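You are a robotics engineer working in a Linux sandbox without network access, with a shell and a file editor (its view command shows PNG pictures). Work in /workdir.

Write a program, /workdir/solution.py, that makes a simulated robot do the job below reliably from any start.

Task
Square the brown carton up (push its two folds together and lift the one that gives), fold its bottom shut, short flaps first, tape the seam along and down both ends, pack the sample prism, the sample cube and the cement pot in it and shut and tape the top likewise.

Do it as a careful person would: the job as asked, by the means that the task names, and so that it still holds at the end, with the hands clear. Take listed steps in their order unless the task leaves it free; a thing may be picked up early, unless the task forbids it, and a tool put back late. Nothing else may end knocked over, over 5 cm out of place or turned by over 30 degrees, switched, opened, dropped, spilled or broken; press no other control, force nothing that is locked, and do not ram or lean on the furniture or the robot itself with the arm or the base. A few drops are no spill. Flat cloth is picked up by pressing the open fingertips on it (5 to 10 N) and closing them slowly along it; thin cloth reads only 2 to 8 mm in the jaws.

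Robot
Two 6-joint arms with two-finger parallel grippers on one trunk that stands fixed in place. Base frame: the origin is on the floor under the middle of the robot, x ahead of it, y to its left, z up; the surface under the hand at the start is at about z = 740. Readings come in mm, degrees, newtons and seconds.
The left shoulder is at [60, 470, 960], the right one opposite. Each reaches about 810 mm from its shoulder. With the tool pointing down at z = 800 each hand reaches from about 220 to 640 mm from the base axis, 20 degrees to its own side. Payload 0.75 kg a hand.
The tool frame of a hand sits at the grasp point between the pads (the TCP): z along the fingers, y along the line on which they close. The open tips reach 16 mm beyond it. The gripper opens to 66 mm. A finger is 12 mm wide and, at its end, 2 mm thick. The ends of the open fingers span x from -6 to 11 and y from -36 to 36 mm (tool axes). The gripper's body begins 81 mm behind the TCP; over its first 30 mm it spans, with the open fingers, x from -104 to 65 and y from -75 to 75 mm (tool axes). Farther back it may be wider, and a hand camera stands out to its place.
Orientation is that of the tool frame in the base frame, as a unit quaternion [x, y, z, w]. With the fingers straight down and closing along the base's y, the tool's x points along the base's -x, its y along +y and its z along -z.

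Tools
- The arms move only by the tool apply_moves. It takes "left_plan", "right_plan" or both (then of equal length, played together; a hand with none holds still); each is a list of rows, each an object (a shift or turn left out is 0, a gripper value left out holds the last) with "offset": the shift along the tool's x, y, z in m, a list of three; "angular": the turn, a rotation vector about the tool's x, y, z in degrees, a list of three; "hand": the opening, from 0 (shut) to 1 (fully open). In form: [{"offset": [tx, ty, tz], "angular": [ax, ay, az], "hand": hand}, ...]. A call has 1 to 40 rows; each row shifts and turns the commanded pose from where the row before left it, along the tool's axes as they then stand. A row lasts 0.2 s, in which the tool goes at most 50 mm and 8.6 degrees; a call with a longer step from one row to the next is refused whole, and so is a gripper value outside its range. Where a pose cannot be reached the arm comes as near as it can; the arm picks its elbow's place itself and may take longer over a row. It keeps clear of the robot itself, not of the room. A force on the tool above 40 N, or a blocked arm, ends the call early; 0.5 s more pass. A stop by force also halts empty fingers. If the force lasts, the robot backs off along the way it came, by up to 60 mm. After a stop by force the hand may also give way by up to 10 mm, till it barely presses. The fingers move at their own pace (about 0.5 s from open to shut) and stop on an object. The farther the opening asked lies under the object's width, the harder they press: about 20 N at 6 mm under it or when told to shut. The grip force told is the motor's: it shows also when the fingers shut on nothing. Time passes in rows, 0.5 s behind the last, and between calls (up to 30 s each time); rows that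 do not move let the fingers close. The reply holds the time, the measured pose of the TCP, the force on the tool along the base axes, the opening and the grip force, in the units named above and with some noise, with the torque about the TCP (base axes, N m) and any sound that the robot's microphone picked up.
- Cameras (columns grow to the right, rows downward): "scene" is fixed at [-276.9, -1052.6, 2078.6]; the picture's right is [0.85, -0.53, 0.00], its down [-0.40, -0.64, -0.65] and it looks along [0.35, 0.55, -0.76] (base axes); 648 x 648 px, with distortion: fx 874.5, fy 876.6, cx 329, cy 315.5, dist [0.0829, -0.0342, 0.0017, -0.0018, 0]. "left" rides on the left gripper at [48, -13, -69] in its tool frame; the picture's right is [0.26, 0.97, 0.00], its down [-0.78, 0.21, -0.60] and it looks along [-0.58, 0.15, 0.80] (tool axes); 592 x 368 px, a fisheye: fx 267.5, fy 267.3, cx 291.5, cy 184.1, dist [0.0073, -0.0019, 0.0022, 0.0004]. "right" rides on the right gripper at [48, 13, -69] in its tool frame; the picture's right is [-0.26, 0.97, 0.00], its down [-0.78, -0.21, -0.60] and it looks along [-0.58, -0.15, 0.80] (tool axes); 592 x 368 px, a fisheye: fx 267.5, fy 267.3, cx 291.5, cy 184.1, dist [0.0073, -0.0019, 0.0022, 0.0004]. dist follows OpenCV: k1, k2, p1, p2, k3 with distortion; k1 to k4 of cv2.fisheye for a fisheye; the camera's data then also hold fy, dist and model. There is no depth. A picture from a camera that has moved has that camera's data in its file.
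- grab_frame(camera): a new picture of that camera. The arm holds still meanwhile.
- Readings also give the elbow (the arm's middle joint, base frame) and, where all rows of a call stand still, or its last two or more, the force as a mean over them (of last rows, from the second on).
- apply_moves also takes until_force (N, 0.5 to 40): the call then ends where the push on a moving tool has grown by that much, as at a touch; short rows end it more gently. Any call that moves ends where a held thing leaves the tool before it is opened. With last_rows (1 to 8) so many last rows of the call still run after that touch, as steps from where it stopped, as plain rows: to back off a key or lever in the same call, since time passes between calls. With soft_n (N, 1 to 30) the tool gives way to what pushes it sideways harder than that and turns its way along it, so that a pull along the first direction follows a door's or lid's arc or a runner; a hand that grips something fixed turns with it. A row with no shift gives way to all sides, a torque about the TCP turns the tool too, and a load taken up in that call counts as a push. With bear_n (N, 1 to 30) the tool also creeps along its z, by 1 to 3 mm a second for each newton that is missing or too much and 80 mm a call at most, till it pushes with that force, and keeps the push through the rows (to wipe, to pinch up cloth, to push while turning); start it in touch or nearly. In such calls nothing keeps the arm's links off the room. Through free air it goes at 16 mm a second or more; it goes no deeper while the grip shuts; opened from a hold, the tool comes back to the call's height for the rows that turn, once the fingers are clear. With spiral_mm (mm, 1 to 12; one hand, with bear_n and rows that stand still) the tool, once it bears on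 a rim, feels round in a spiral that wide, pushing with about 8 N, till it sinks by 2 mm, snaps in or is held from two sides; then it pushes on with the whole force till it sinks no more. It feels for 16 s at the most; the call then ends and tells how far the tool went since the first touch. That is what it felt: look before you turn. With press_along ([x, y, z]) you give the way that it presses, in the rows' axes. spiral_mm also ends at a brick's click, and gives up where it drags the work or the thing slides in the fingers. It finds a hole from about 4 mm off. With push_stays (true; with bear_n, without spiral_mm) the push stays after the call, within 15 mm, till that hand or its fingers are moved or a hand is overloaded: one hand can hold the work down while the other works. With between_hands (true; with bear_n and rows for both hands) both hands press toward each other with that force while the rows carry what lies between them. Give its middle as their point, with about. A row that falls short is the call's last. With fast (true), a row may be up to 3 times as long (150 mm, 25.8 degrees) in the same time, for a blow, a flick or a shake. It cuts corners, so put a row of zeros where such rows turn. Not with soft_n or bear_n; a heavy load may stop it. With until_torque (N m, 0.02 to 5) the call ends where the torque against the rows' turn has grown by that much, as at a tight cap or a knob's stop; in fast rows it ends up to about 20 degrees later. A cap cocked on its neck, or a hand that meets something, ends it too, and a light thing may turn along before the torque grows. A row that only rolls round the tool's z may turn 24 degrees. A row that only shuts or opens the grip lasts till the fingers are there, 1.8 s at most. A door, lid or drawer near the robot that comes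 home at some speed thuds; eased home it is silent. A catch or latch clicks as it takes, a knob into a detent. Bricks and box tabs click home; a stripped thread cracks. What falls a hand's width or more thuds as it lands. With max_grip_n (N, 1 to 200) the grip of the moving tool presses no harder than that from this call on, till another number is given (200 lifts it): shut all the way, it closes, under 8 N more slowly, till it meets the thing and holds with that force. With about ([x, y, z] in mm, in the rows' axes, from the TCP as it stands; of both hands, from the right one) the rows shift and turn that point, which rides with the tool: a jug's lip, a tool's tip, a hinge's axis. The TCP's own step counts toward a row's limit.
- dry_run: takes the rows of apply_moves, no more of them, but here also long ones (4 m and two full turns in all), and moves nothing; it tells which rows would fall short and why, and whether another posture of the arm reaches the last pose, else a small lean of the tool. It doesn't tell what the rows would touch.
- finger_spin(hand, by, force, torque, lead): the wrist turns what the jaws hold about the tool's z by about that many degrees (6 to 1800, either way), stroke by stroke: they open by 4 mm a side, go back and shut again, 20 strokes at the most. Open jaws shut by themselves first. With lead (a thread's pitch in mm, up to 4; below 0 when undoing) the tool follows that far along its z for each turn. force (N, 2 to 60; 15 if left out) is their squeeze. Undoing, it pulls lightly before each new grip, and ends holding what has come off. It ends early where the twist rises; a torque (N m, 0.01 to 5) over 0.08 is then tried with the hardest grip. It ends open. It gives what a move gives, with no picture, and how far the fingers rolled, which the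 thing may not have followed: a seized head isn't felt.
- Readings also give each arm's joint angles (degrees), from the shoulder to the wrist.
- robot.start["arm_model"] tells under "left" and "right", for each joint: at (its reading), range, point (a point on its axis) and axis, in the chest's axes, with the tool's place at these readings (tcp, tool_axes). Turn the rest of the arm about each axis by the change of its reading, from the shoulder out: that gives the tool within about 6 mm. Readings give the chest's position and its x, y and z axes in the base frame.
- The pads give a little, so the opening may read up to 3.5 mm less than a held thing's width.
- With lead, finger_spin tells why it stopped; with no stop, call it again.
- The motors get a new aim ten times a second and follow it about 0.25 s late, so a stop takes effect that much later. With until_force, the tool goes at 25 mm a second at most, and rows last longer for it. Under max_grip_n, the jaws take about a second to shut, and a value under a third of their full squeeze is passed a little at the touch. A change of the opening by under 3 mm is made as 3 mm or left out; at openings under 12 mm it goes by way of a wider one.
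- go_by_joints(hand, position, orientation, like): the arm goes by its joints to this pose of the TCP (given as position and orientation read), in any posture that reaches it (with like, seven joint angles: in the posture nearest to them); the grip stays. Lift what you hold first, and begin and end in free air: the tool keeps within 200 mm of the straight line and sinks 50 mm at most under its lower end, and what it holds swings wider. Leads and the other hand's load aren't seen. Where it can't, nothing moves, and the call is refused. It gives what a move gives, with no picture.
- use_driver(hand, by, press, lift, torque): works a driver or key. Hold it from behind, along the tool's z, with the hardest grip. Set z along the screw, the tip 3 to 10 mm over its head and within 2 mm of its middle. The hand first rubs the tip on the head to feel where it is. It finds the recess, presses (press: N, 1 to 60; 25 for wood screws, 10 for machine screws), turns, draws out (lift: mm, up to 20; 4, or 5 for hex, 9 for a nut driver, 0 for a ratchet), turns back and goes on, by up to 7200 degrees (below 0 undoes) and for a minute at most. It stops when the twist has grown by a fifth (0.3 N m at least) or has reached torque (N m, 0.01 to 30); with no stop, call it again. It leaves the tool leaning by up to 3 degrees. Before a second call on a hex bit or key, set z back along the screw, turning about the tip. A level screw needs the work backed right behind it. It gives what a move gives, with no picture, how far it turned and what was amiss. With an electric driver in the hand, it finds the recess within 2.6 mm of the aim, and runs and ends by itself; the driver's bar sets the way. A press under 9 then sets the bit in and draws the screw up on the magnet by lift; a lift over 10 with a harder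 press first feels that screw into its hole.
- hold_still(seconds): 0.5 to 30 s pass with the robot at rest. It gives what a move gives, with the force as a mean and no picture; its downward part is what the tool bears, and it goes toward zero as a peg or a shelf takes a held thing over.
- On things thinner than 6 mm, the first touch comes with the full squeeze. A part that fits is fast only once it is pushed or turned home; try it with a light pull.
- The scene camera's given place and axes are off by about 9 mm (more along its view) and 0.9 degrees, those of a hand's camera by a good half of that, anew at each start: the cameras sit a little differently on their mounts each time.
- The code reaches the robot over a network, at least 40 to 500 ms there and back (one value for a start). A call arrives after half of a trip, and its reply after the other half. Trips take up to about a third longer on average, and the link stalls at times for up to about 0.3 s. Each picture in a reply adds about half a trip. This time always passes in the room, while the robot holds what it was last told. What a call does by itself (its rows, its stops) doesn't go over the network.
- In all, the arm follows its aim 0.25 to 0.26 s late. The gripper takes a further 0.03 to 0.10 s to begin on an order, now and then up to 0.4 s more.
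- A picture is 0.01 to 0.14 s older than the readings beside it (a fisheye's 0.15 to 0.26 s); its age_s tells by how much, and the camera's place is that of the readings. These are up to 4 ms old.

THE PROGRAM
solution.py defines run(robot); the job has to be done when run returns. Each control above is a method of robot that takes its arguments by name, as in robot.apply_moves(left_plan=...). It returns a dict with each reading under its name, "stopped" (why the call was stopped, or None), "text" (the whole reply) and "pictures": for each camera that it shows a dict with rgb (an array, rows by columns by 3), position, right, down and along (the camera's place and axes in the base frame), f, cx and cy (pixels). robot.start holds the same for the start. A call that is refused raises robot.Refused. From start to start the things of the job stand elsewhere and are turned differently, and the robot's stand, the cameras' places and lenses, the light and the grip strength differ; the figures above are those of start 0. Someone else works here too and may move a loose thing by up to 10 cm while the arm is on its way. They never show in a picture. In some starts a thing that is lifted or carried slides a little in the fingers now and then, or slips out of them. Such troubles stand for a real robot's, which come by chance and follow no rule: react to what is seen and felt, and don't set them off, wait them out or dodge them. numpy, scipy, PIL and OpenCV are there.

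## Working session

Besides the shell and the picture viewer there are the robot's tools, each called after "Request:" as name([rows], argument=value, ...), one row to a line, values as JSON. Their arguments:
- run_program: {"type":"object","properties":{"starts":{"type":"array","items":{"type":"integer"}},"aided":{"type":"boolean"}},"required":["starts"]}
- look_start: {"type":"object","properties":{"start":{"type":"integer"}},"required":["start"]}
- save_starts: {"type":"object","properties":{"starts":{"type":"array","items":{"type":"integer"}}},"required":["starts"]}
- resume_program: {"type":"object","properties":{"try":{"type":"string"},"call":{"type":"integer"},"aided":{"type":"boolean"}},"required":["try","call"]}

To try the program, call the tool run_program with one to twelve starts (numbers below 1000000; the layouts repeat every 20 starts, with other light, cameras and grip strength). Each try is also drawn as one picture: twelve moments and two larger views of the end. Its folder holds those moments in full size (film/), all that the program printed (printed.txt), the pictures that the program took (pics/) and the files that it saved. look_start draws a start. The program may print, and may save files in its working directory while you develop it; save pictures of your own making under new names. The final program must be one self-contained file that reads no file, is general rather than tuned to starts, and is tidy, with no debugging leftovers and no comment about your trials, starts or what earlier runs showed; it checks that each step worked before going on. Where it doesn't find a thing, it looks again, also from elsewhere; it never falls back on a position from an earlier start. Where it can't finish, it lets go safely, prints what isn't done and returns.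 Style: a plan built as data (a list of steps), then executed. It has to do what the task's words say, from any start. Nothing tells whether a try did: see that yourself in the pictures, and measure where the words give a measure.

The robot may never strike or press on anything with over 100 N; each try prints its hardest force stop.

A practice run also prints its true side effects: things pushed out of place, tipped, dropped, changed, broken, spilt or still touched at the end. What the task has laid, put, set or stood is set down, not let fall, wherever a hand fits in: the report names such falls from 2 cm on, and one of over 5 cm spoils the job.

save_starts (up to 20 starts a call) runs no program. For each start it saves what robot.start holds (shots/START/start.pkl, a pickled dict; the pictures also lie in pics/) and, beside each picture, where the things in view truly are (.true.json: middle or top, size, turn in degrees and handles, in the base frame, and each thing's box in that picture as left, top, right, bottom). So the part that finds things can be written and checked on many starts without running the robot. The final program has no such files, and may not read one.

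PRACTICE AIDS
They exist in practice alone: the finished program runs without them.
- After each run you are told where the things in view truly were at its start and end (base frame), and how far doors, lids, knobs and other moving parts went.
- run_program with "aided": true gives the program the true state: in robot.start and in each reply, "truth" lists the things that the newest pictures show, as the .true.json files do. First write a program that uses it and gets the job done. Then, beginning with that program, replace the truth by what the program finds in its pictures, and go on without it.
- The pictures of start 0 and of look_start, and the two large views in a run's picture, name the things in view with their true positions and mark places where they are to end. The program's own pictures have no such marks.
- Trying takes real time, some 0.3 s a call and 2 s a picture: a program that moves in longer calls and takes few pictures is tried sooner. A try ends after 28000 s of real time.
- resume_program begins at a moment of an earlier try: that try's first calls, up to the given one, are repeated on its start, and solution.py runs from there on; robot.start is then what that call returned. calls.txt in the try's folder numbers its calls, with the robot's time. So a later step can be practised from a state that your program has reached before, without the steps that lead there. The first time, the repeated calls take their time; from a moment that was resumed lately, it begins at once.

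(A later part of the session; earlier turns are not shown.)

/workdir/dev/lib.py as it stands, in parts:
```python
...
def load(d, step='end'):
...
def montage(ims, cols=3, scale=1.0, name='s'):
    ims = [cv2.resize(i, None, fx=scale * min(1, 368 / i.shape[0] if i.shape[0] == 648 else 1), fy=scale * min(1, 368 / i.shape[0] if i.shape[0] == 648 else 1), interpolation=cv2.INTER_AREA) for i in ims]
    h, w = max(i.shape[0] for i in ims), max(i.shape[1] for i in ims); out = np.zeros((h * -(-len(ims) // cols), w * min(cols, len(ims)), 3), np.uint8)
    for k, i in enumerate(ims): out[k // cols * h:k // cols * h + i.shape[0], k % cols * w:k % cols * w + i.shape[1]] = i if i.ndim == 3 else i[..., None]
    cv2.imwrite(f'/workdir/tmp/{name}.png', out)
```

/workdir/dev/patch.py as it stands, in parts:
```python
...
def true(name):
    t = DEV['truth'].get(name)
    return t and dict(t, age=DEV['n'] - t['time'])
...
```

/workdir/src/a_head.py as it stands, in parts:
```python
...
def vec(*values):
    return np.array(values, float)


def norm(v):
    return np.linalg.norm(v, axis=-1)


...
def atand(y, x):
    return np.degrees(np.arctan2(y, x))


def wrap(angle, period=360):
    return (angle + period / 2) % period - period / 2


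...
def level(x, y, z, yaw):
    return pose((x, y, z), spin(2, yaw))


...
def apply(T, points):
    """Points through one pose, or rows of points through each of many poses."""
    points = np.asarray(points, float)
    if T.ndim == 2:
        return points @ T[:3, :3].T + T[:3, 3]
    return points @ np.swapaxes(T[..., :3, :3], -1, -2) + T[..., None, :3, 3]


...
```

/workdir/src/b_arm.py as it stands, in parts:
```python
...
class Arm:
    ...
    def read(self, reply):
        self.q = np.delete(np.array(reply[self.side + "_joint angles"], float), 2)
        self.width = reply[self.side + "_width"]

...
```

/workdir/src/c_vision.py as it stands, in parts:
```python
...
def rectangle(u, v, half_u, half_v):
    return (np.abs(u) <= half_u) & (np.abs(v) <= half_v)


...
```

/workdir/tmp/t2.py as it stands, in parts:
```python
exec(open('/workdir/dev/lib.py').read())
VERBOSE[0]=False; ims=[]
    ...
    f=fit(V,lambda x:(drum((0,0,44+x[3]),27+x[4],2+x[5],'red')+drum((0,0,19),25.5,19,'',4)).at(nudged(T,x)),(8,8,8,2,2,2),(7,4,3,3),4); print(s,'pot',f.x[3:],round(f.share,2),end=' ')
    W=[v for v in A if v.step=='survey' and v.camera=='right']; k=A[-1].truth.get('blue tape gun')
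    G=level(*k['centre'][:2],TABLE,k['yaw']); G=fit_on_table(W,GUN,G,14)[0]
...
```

```bash
cd /workdir/dev; for f in x31 x32 x34 x35 x42 x43; do echo ------$f; cat $f.py; done
```

```text
------x31
START = 14
def main(b):
    c = vec(380.5, -93.5, 881.5); a = heading(-99); n = np.cross(Z, a)
    say = b.say
    def go(al, z, g, F):
        b.say = lambda *x: None; W, st = gunkit(b, c, a); b.say = say
        b.move(right=(W(al, z, g), F), speed=4, turn=2, rest=2); st((al, z))
        p = apply(b.read('right') @ b.mem['hold'], ROLLER) - c
        return p @ a, p[2]
    for al, z, g, F in ((100, 70, -45, -4*Z), (112, 70, -38, -4*Z), (124, 69, -35, -3*Z), (132, 67, -35, -2*Z), (139, 62, -35, -1*Z), (141, 54, -35, 0*a), (137, 52, -35, -3*a), (133, 52, -35, -5*a), (131, 52, -35, -6*a), (131, 46, -35, -6*a), (131, 38, -35, -6*a), (131, 28, -35, -6*a), (131, 16, -35, -6*a), (131, 4, -35, -6*a)):
        p = go(al, z, g, F)
        if z < 50 and p[1] > 62: return
    for g in (-42, -47, -52, -57): go(134, 4, g, -3*a)
    go(170, 0, -50, 0*a); go(330, 12, -50, 0*a); b.look('scene')
------x32
START = 14
def main(b):
    L = b.cmd('left')
    b.move(left=shifted(L, vec(-10, 10, 25)), speed=10); L = tip(vec(386, -88, 941), heading(-55), 45, roll=90, at=(2.5, 0, 16))
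    b.move(left=[shifted(L, vec(-10, 10, 25)), L, (L, -12*Z)], speed=10)
    L = shifted(L, vec(-50, -55, 0)); b.move(left=(L, vec(-3, -3, -12)), speed=5); b.move(left=(shifted(L, -8*X), -12*Z), speed=5); b.look('scene'); b.carton()
    t = b.truth; c = (vec(*t['right wall']['centre']) + vec(*t['left wall']['centre'])) / 2 if not globals().get('DRY') else vec(336, -143, 881); c[2] = 881.5
    a = heading(t['brown carton']['yaw']); n = np.cross(Z, a); b.say(c, t['left wall']['time'], t['right wall']['time'])
    c = vec(*t['brown carton']['centre']) + 86.9 * n + 3.4 * a if not globals().get('DRY') else c; c[2] = 881.5; b.say(c)
    W, st = gunkit(b, c, a); H = b.mem['hold']; st('')
    b.say(b.mem['hold'])
    b.move(right=[W(260, 95, -60, 60), W(60, 100, -42, 70), W(-150, 100, -52, 20)], speed=20, turn=4); st('')
    b.move(right=[W(-152, z, g) for z, g in ((70, -55), (40, -66), (15, -75), (0, -78))], speed=8, turn=3, rest=2); st('off')
    for al, z, g, F in ((-136, 0, -78, 0*a), (-126, 0, -78, 3*a), (-116, 0, -78, 5*a), (-116, 15, -74, 5*a), (-116, 30, -69, 5*a), (-116, 45, -64, 5*a), (-116, 58, -60, 4*a - 2*Z), (-108, 63, -58, 2*a - 5*Z), (-90, 65, -58, 1*a - 6*Z)):
        b.move(right=(W(al, z, g), F), speed=5, turn=2, rest=2); st((al, z))
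    for z, g in ((90, -50), (120, -42), (150, -36), (180, -30), (200, -28)):
        b.move(right=W(-90, z, g), speed=8, turn=2, rest=2); st(z)
    b.move(right=[W(60, 120, -35, 70), W(200, 100, -60, 70), W(300, 70, -70, 70)], speed=20, turn=4)
    G = pose((414, -606, 740), rot(Z, 10)); gx = G[:3, 0]; foot = apply(G, (141, -52, 0))
    def P(th):
        R = G[:3, :3] @ rot(Y, th); return pose(foot - R @ vec(141 + 12 * sind(th), -52, 0), R) @ vec(-76, -17, 28, 1)
    def T(th, tilt): return tip(P(th)[:3], -gx, 90 + tilt, roll=180, at=(2, 0, 11))
    b.move(right=shifted(T(60, 30), 40*Z), speed=20, turn=5); b.move(right=T(60, 30), speed=5, rest=2); truehold(b)
    b.grip('right', 0, max_grip_n=12); LOAD['right'] = (2, 0*Z)
    for th, tilt in ((45, 20), (30, 10), (15, 0), (5, 0), (0, 0)):
        b.move(right=T(th, tilt), speed=6, turn=3, rest=2); truehold(b)
    LOAD['right'] = (0, 0*Z); b.move(right=T(0, 0), rest=2)
    b.grip('right', 1); b.move(right=shifted(T(0, 0), 150*Z), speed=15)
    b.move(left=shifted(b.cmd('left'), vec(-12, 12, 25)), speed=6); b.move(left=shifted(b.cmd('left'), vec(-60, 150, 40)))
    b.glide(left=view(b, 'left', c + 20*Z - 120*a, vec(300, 150, 1000), up=25)); b.look('left'); b.look('scene')
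------x34
START = 14
def main(b):
    c = vec(327, -138, 881.5); a = heading(-99); n = np.cross(Z, a)
    W, st = gunkit(b, c, a)
    T = W(250, -60, -90, 40); b.move(right=[W(260, -30, -70, 40), T], speed=15, turn=4); st('')
    b.grip('right', 0, max_grip_n=12); b.move(right=turned(T, T[:3, 1], -42, apply(T, (0, 0, 12))), turn=3, rest=3); truehold(b)
    b.grip('right', 0, max_grip_n=200); b.wait(1)
    if globals().get('DRY'): b.mem['hold'] = pose(vec(0, 0, 12), rot(Y, 35)) @ shifted(b.mem['hold'], vec(0, 0, -12))
    W, st = gunkit(b, c, a); b.look('scene'); b.look('right')
    b.move(right=[W(250, 95, -60, 70), W(60, 100, -55, 80), W(-150, 100, -60, 60)], speed=20, turn=4); st('')
    b.move(right=[W(-156, z, g) for z, g in ((70, -68), (40, -78), (15, -84), (0, -86))], speed=8, turn=3, rest=2); st('off')
    for al, z, g, F in ((-136, 0, -86, 0*a), (-126, 0, -86, 3*a), (-120, 0, -86, 4*a), (-120, 15, -85, 4*a), (-120, 30, -82, 4*a), (-120, 45, -76, 4*a), (-120, 58, -70, 4*a - 1*Z), (-112, 63, -65, 2*a - 4*Z), (-100, 65, -62, 1*a - 6*Z)):
        b.move(right=(W(al, z, g), F), speed=5, turn=2, rest=2); st((al, z))
        if z == 15: b.look('scene')
    b.move(left=shifted(b.cmd('left'), vec(-12, 6, 25)), speed=6); b.move(left=shifted(b.cmd('left'), vec(-100, 150, 40)))
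    for al in (-70, -40, -10): b.move(right=(W(al, 66, -60), -7*Z), speed=5, turn=2, rest=2); st(al)
    b.move(right=[W(-10, 100, -55), W(200, 100, -55, 40)], speed=10)
    b.glide(left=view(b, 'left', c + 40*Z - 120*a, vec(330, 150, 1000), up=20)); b.look('left'); b.look('scene')
------x35
START = 14
def main(b):
    c = vec(327, -138, 881.5); a = heading(-99); n = np.cross(Z, a)
    W, st = gunkit(b, c, a)
    b.move(left=(b.cmd('left'), -16*Z), speed=5)
    for al, z, g, F in ((-136, 15, -86, 0*a), (-120, 15, -86, 5*a), (-112, 15, -86, 9*a), (-112, 15, -86, 9*a), (-112, 25, -86, 9*a), (-112, 35, -86, 9*a), (-112, 45, -86, 9*a), (-112, 30, -86, 9*a), (-112, 10, -86, 9*a), (-150, 10, -86, 0*a)):
        b.move(right=(W(al, z, g), F), speed=3, turn=2, rest=3); st((al, z))
    b.move(right=[W(-150, 100, -60)], speed=10, turn=3)
    b.move(left=shifted(b.cmd('left'), vec(-12, 6, 25)), speed=6); b.move(left=shifted(b.cmd('left'), vec(-100, 150, 40)))
    b.glide(left=view(b, 'left', c + 40*Z - 120*a, vec(330, 150, 1000), up=20)); b.look('left')
    for g, als in ((-55, (-40, -70, -100)), (-95, (-20, 10, 40)), (-20, (50, 80, 110)), (0, (85, 100, 115))):
        b.say('gamma', g)
        b.move(right=W(als[0], 95, g), speed=15, turn=4)
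        for al in als: b.move(right=(W(al, 64, g), -6*Z), speed=5, turn=2, rest=2); st(al)
        b.move(right=W(als[-1], 95, g), speed=5); b.move(right=W(als[-1] + 60, 170, -35), speed=10)
------x42
START = 14
def reachy(b, f, lean=0):
    while True:
        T = f(lean)
        if np.linalg.norm(T[:3, 3] - HAND * T[:3, 2] - apply(b.model['left'].base, shoulder('left'))) < 594: return T
        lean += 1
def main(b):
    c = vec(319.5, -84.3, 0); a = heading(-90); n = np.cross(Z, a)
    def inbox(al, nn, z, lean, tilt): return reachy(b, lambda l: pose(c + al*a + nn*n + z*Z, rot(a, tilt) @ rot(n, -l) @ aim(-Z, x=-a)), lean)
    def rep(tag, k):
        t = b.truth[k]; b.say(tag, k, t['centre'], t.get('yaw'), t.get('tilt'), '' if t['time'] == b.n else 'OLD', 'tcp', b.read('left')[:3, 3], 'e', b.read('left')[:3, 3] - b.cmd('left')[:3, 3], 'F', b.force('left'), b.width('left')); b.carton()
    for k, p, yaw, top, wt, al, nn, lean, tilt, zs in (('sample prism', (536, 168), -50, 40, 5.5, -28, 38, 0, 24, 789), ('sample cube', (289, 231), -60, 50, 2.7, 16, -6, 10, 0, 794), ('cement pot', (417, 162), -40, 46, 1, -44, -4, 0, 0, 790)):
        h = heading(yaw)
        G = lambda z, l=lean: reachy(b, lambda l: pose(vec(*p, z), rot(np.cross(Z, h), -l) @ aim(-Z, x=-h)), l)
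        if 'prism' not in k: b.glide(left=G(1000)); b.move(left=G(815), rest=1); b.servo('left', G(740 + top - 4)); b.grip('left', 0, max_grip_n=200); rep('grip', k)
        LOAD['left'] = (wt, vec(0, 0, 15))
        T = b.cmd('left'); b.move(left=shifted(T, (1020 - T[2, 3]) * Z), speed=20)
        b.move(left=inbox(-22, nn * .6, 1015, 10, tilt), speed=25, rest=1); b.look('scene'); rep('over', k)
        for z in (950, 900, 860): b.move(left=inbox(-22, nn * (.6 if z > 900 else 1), z, 0, tilt), speed=15, rest=1); rep(z, k)
        b.look('left')
        b.move(left=inbox(al, nn, zs + 20, lean, tilt), speed=15, rest=1); rep('near', k)
        b.move(left=inbox(al, nn, zs, lean, tilt), speed=5, rest=1); rep('down', k)
        LOAD['left'] = (0, vec(0, 0, 15))
        b.move(left=inbox(al, nn, zs, lean, tilt), speed=5, rest=1); rep('unload', k)
        for w in (.75, .85, 1): b.grip('left', w)
        b.look('left'); rep('open', k)
        T = b.cmd('left'); b.move(left=shifted(T, -35 * T[:3, 2]), speed=10)
        b.move(left=[inbox(-22, nn * .6, z, 0, tilt) for z in (870, 930, 1000)], speed=20); b.look('left'); b.look('scene'); rep('out', k)
------x43
START = 14
def reachy(b, f, lean=0):
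    while True:
        T = f(lean)
        if np.linalg.norm(T[:3, 3] - HAND * T[:3, 2] - apply(b.model['left'].base, shoulder('left'))) < 594: return T
        lean += 1
def shut(b, c, a, over=160):
    """c: middle of the walls"""
    n = np.cross(Z, a)
    def S(s, phi, rho=60):
        o = SIGN[s] * a; p = c + 120*o + 52*Z + rho * (cosd(phi)*Z - sind(phi)*o) + 4 * (cosd(phi)*o + sind(phi)*Z)
        if s == 'left': return tip(p - 38 * n, -o, 40, at=(2.5, 0, 16))
        return tip(p, -o, 35 + phi * 35 / 135 + max(0, phi - 130) * .3, at=(0, 0, 16))
    b.glide(**{s: config(b, s, shifted(S(s, 0), 40*SIGN[s]*a + 90*Z), 0) for s in SIDES}, hands={s: 0 for s in SIDES})
    b.move(**{s: shifted(S(s, 0), 30*SIGN[s]*a) for s in SIDES})
    track(b, lambda phi: {s: S(s, phi) for s in SIDES}, [-10, 0, 15, 30, 45, 60, 75, 90], show=False, gain=.5); b.status('90'); b.carton()
    b.move(left=(S('left', 92), -3.5*Z), right=[(S('right', phi), b.push['right']) for phi in (105, 120, 135, 148, over)], speed=8, rest=1); b.status('over'); b.carton(); b.look('scene')
    b.move(right=[S('right', phi) for phi in (130, 110, 90, 70, 50)], speed=12)
    def pt(o, phi, rho, al): return c + al*a + 85*o + 55.5*Z + rho * (cosd(phi)*Z - sind(phi)*o) + 5 * (cosd(phi)*o + sind(phi)*Z)
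    L = lambda p, el: tip(p, rot(Z, 70) @ a, el, roll=90, at=(2.5, 0, 16)); R = lambda p: tip(p, rot(Z, 210) @ a, 50, roll=0, at=(0, 0, 16))
    l = lambda phi, rho=66: L(pt(-n, phi, rho, 15), 33 + max(phi, 0) / 90 * 12); r = lambda phi, rho=62: R(pt(n, phi, rho, 48))
    b.move(right=[shifted(S('right', 50), 80*Z + 30*a), shifted(r(0), 35*n + 70*Z + 30*a), shifted(r(0), 25*n)], speed=25); b.look('scene'); b.status('ready'); b.carton()
    track(b, lambda phi: {'right': r(phi)}, [-10, 0, 10, 20, 30, 45, 60, 75, 88], show=False, gain=.5); b.status('far'); b.carton()
    b.move(right=(r(90), -9*Z), rest=1); b.status(); b.carton(); b.look('scene')
    T = b.cmd('left'); b.move(left=[shifted(T, 15 * Z), shifted(T, 130*Z - 60*a)], speed=15); b.carton()
    b.move(left=[shifted(l(0), -35*n + 100*Z - 30*a), shifted(l(0), -25*n)], speed=25); b.look('scene'); b.carton()
    track(b, lambda phi: {'left': l(phi)}, [-10, 0, 10, 20, 30, 45, 60, 75, 86], show=False, gain=.5); b.status('near'); b.carton()
    b.move(left=(l(84, 66), -3*Z), speed=5); b.move(left=(l(85, 96), -3*Z + 2*n), speed=5, rest=1); b.status(); b.carton()
    b.move(left=(l(90, 96), -12*Z), speed=5, rest=2); b.status('press'); b.carton()
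    b.move(right=shifted(r(90), 30*Z), speed=8); b.move(right=shifted(r(90), 100*Z + 100*a)); b.look('scene'); b.status('alone'); b.carton()
def main(b):
    c = vec(319.5, -84.3, 0); a = heading(-90); n = np.cross(Z, a)
    def inbox(al, nn, z, lean, tilt): return reachy(b, lambda l: pose(c + al*a + nn*n + z*Z, rot(a, tilt) @ rot(n, -l) @ aim(-Z, x=-a)), lean)
    LOAD['left'] = (1, vec(0, 0, 15))
    T = b.cmd('left'); b.move(left=shifted(T, (1020 - T[2, 3]) * Z), speed=20)
    b.move(left=[inbox(-44, -4, z, 0, 0) for z in (1015, 950, 900, 860, 810)], speed=20, rest=1)
    b.move(left=inbox(-44, -4, 789, 0, 0), speed=5, rest=1); b.status('down', ['left'])
    LOAD['left'] = (0, vec(0, 0, 15))
    b.grip('left', 1); b.look('left')
    b.move(left=[inbox(-44, -4, z, 0, 0) for z in (830, 870, 930, 1000)], speed=20); b.look('left'); b.look('scene'); b.say(b.truth['cement pot'])
    shut(b, c + 799 * Z, a)
```

View /workdir/start0/pics/000_scene.png

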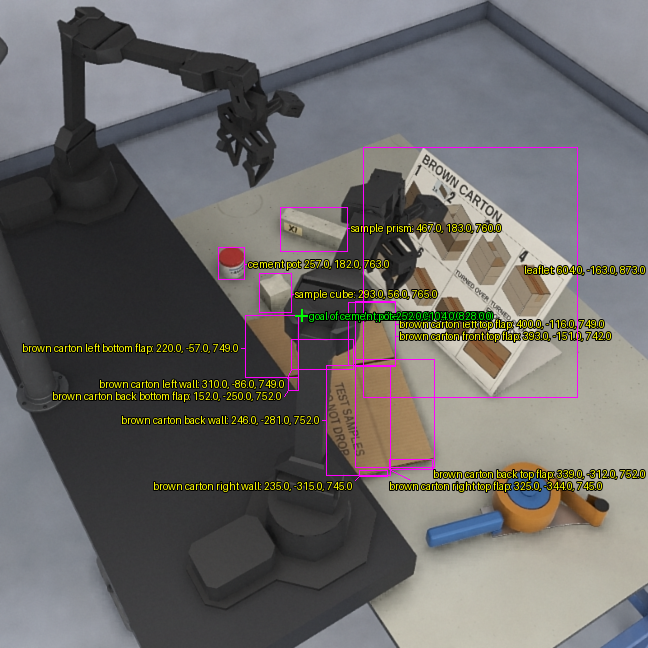

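```bash
cd /workdir; ls shots | tr '\n' ' '; ls shots/0 shots/0/pics 2>/dev/null; python3 - <<'E'
import json,glob
f=glob.glob('/workdir/shots/0/**/*scene*.true.json',recursive=True)[0]
d=json.load(open(f))
d=d if isinstance(d,list) else d.get('things',d)
for t in d: print({k:v for k,v in t.items() if k not in('box',)})
E
ls dev | tr '\n' ' '
```

```text
0 1 10 11 12 13 14 15 16 17 18 19 2 3 4 5 6 7 8 9 shots/0:
pics
start.pkl

shots/0/pics:
000_left.json
000_left.png
000_left.true.json
000_right.json
000_right.png
000_right.true.json
000_scene.json
000_scene.png
000_scene.true.json
{'name': 'brown carton', 'centre': [299.0, -120.0, 742.0], 'size': [240.0, 111.0, 4.0], 'yaw': -108.0, 'tilt': 0, 'foot_top_z': [740.0, 743.0]}
{'name': 'sample prism', 'centre': [467.0, 183.0, 760.0], 'size': [160.0, 40.0, 40.0], 'yaw': -58.0, 'tilt': 0, 'foot_top_z': [740.0, 780.0]}
{'name': 'brown carton inside', 'top': [252.0, -104.0, 828.0], 'size': [228.0, 158.0], 'yaw': -108.0}
{'name': 'sample cube', 'centre': [293.0, 56.0, 765.0], 'size': [50.0, 50.0, 50.0], 'yaw': 89.0, 'tilt': 0, 'foot_top_z': [740.0, 790.0]}
{'name': 'cement pot', 'centre': [257.0, 182.0, 763.0], 'size': [54.0, 54.0, 46.0], 'yaw': 11.0, 'tilt': 0, 'foot_top_z': [740.0, 786.0]}
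{'name': 'brown carton back top flap', 'centre': [339.0, -312.0, 752.0], 'handles': [[372.0, -323.0, 752.0]], 'moves': 'turns', 'axis': [0.32, 0.95, 0.0], 'pivot': [298.0, -299.0, 752.0], 'now': 0.0, 'shut_open': [90.0, 0.0]}
{'name': 'brown carton front top flap', 'centre': [393.0, -151.0, 742.0], 'handles': [[426.0, -162.0, 742.0]], 'moves': 'turns', 'axis': [-0.32, -0.95, 0.0], 'pivot': [352.0, -137.0, 742.0], 'now': 0.0, 'shut_open': [90.0, 0.0]}
{'name': 'brown carton left top flap', 'centre': [400.0, -116.0, 749.0], 'handles': [[433.0, -127.0, 749.0]], 'moves': 'turns', 'axis': [0.31, 0.95, -0.03], 'pivot': [359.0, -103.0, 749.0], 'now': 0.0, 'shut_open': [90.0, 0.0]}
{'name': 'brown carton back wall', 'centre': [246.0, -281.0, 752.0], 'moves': 'turns', 'axis': [-0.95, 0.32, 0.0], 'pivot': [208.0, -395.0, 750.0], 'now': 178.0, 'shut_open': [90.0, 0.0]}
{'name': 'brown carton right top flap', 'centre': [325.0, -344.0, 745.0], 'handles': [[358.0, -355.0, 745.0]], 'moves': 'turns', 'axis': [-0.31, -0.95, 0.03], 'pivot': [284.0, -331.0, 745.0], 'now': -0.0, 'shut_open': [90.0, 0.0]}
{'name': 'brown carton left wall', 'centre': [310.0, -86.0, 749.0], 'moves': 'turns', 'axis': [-0.95, 0.32, 0.0], 'pivot': [283.0, -167.0, 750.0], 'now': 2.0, 'shut_open': [90.0, 0.0]}
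{'name': 'leaflet', 'centre': [604.0, -163.0, 873.0], 'size': [420.0, 193.0, 265.0], 'yaw': -86.0, 'tilt': 0, 'foot_top_z': [740.0, 1005.0]}
{'name': 'brown carton right wall', 'centre': [235.0, -315.0, 745.0], 'moves': 'turns', 'axis': [-0.95, 0.32, 0.0], 'pivot': [261.0, -234.0, 743.0], 'now': 2.0, 'shut_open': [90.0, 0.0]}
{'name': 'brown carton back bottom flap', 'centre': [152.0, -250.0, 752.0], 'handles': [[107.0, -276.0, 752.0]], 'moves': 'turns', 'axis': [-0.32, -0.95, 0.0], 'pivot': [193.0, -263.0, 752.0], 'now': 0.0, 'shut_open': [90.0, 0.0]}
{'name': 'brown carton front bottom flap', 'centre': [205.0, -89.0, 742.0], 'handles': [[185.0, -41.0, 742.0]], 'moves': 'turns', 'axis': [0.32, 0.95, 0.0], 'pivot': [246.0, -102.0, 742.0], 'now': 0.0, 'shut_open': [90.0, 0.0]}
{'name': 'brown carton left bottom flap', 'centre': [220.0, -57.0, 749.0], 'handles': [[179.0, -71.0, 750.0]], 'moves': 'turns', 'axis': [-0.31, -0.95, 0.03], 'pivot': [261.0, -70.0, 749.0], 'now': 0.0, 'shut_open': [90.0, 0.0]}
build cal1.py cal2.py cal3.py cal4.py calib.py core.py dry.py dump.py geo.py go lg lib.py mk.py patch.py rect.py show.py stiff.py truth14.pkl vis0.py x0.py x1.py x10.py x11.py x12.py x13.py x14.py x15.py x16.py x17.py x18.py x19.py x2.py x20.py x21.py x22.py x23.py x24.py x25.py x26.py x27.py x28.py x29.py x3.py x30.py x31.py x32.py x33.py x34.py x35.py x36.py x37.py x38.py x39.py x4.py x40.py x41.py x42.py x43.py x5.py x6.py x7.py x8.py x9.py xbot.py xhelp.py 
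```

```bash
cd /workdir; cat > dev/layouts.py <<'E'
import json,glob
def layout(s):
    T={}
    for f in glob.glob(f'/workdir/shots/{s}/pics/*.true.json'):
        d=json.load(open(f)); d=d if isinstance(d,list) else d.get('things',d)
        for t in d: T[t['name']]=t
    return T
E
cat > tmp/l.py <<'E'
exec(open('/workdir/dev/lib.py').read()); exec(open('/workdir/dev/layouts.py').read())
ims=[]
for s in range(20):
    T=layout(s); im=np.full((420,290,3),255,np.uint8)
    px=lambda p:(int((p[0]-130)*.4),int((400-p[1])*.37))
    def box(t,col,size=None,off=0):
        P=level(*t['centre'],t['yaw']); a,b=(size or t['size'])[:2]
        cv2.polylines(im,[np.array([px(apply(P,(u*a/2+off,v*b/2,0))) for u,v in((-1,-1),(1,-1),(1,1),(-1,1))])],True,col,1)
    box(T['brown carton'],(0,100,200),(410,284),85)
    out=[]
    for k,c in(('sample prism',(90,90,90)),('sample cube',(0,150,0)),('cement pot',(0,0,255)),('leaflet',(200,0,200)),('blue tape gun',(255,0,0))):
        if k in T: box(T[k],c)
    for r in (520,610): cv2.ellipse(im,px((60,470)),(int(r*.4),int(r*.37)),0,0,90,(200,200,200))
    cv2.rectangle(im,px((275,225)),px((395,85)),(0,200,200)); cv2.rectangle(im,px((170,85)),px((535,-400)),(0,200,200))
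    cv2.putText(im,str(s),(4,16),0,.5,0,1); ims.append(im)
    p=T['sample prism']; d=vec(*p['centre'][:2])-(60,470)
    print(s,'prism reach',int(norm(d)),'angle to radial',int(wrap(p['yaw']-atand(d[1],d[0]),180)),[ (k,int(norm(vec(*T[k]['centre'][:2])-(60,470)))) for k in('sample cube','cement pot') if k in T])
montage(ims,7,.72)
E
python3 tmp/l.py
```

```text
0 prism reach 498 angle to radial -22 [('sample cube', 475), ('cement pot', 348)]
1 prism reach 566 angle to radial -76 [('sample cube', 574), ('cement pot', 423)]
2 prism reach 471 angle to radial 75 [('sample cube', 436), ('cement pot', 304)]
3 prism reach 616 angle to radial 2 [('sample cube', 431), ('cement pot', 406)]
4 prism reach 525 angle to radial 78 [('sample cube', 512), ('cement pot', 401)]
5 prism reach 667 angle to radial 58 [('sample cube', 541), ('cement pot', 417)]
6 prism reach 513 angle to radial -85 [('sample cube', 441), ('cement pot', 378)]
7 prism reach 597 angle to radial -17 [('sample cube', 701), ('cement pot', 487)]
8 prism reach 546 angle to radial -69 [('sample cube', 493), ('cement pot', 376)]
9 prism reach 499 angle to radial 78 [('sample cube', 322), ('cement pot', 588)]
10 prism reach 655 angle to radial 61 [('sample cube', 391), ('cement pot', 529)]
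11 prism reach 704 angle to radial 82 [('sample cube', 509), ('cement pot', 554)]
12 prism reach 436 angle to radial 26 [('sample cube', 584), ('cement pot', 454)]
13 prism reach 555 angle to radial 66 [('sample cube', 374), ('cement pot', 395)]
14 prism reach 563 angle to radial -17 [('sample cube', 474), ('cement pot', 471)]
15 prism reach 483 angle to radial 32 [('sample cube', 418), ('cement pot', 355)]
16 prism reach 620 angle to radial -24 [('sample cube', 578), ('cement pot', 432)]
17 prism reach 425 angle to radial -71 [('sample cube', 469), ('cement pot', 609)]
18 prism reach 624 angle to radial -64 [('sample cube', 534), ('cement pot', 404)]Traceback (most recent call last):
  File "/workdir/tmp/l.py", line 9, in <module>
    box(T['brown carton'],(0,100,200),(410,284),85)
        ~^^^^^^^^^^^^^^^^
KeyError: 'brown carton'
```

View /workdir/tmp/s.png

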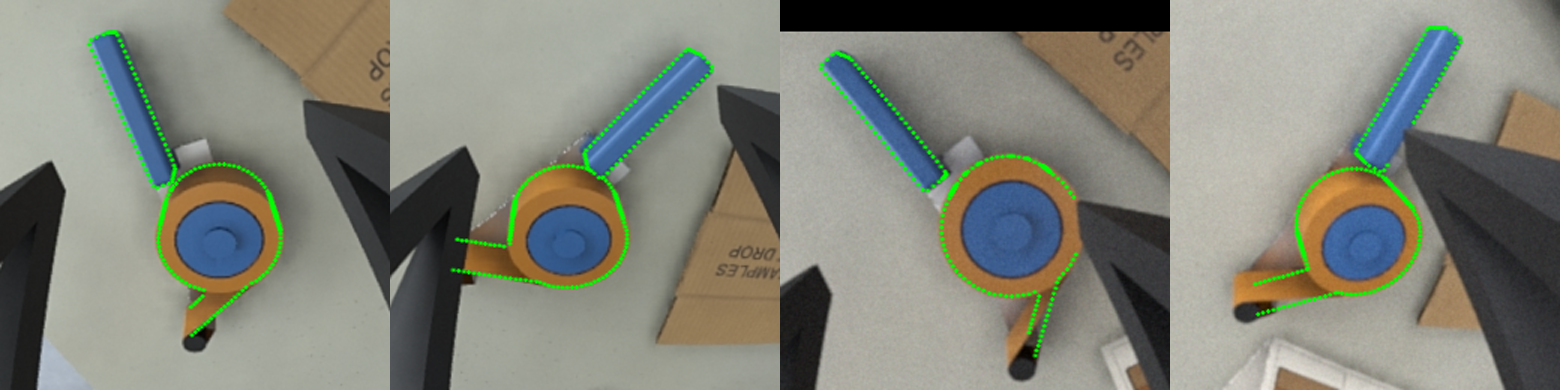

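```bash
cd /workdir; sed -i "s/    box(T\['brown carton'\],(0,100,200),(410,284),85)/    if 'brown carton' in T: box(T['brown carton'],(0,100,200),(410,284),85)/" tmp/l.py; python3 tmp/l.py | tail -1
```

```text
19 prism reach 606 angle to radial 32 [('sample cube', 679), ('cement pot', 563)]
```

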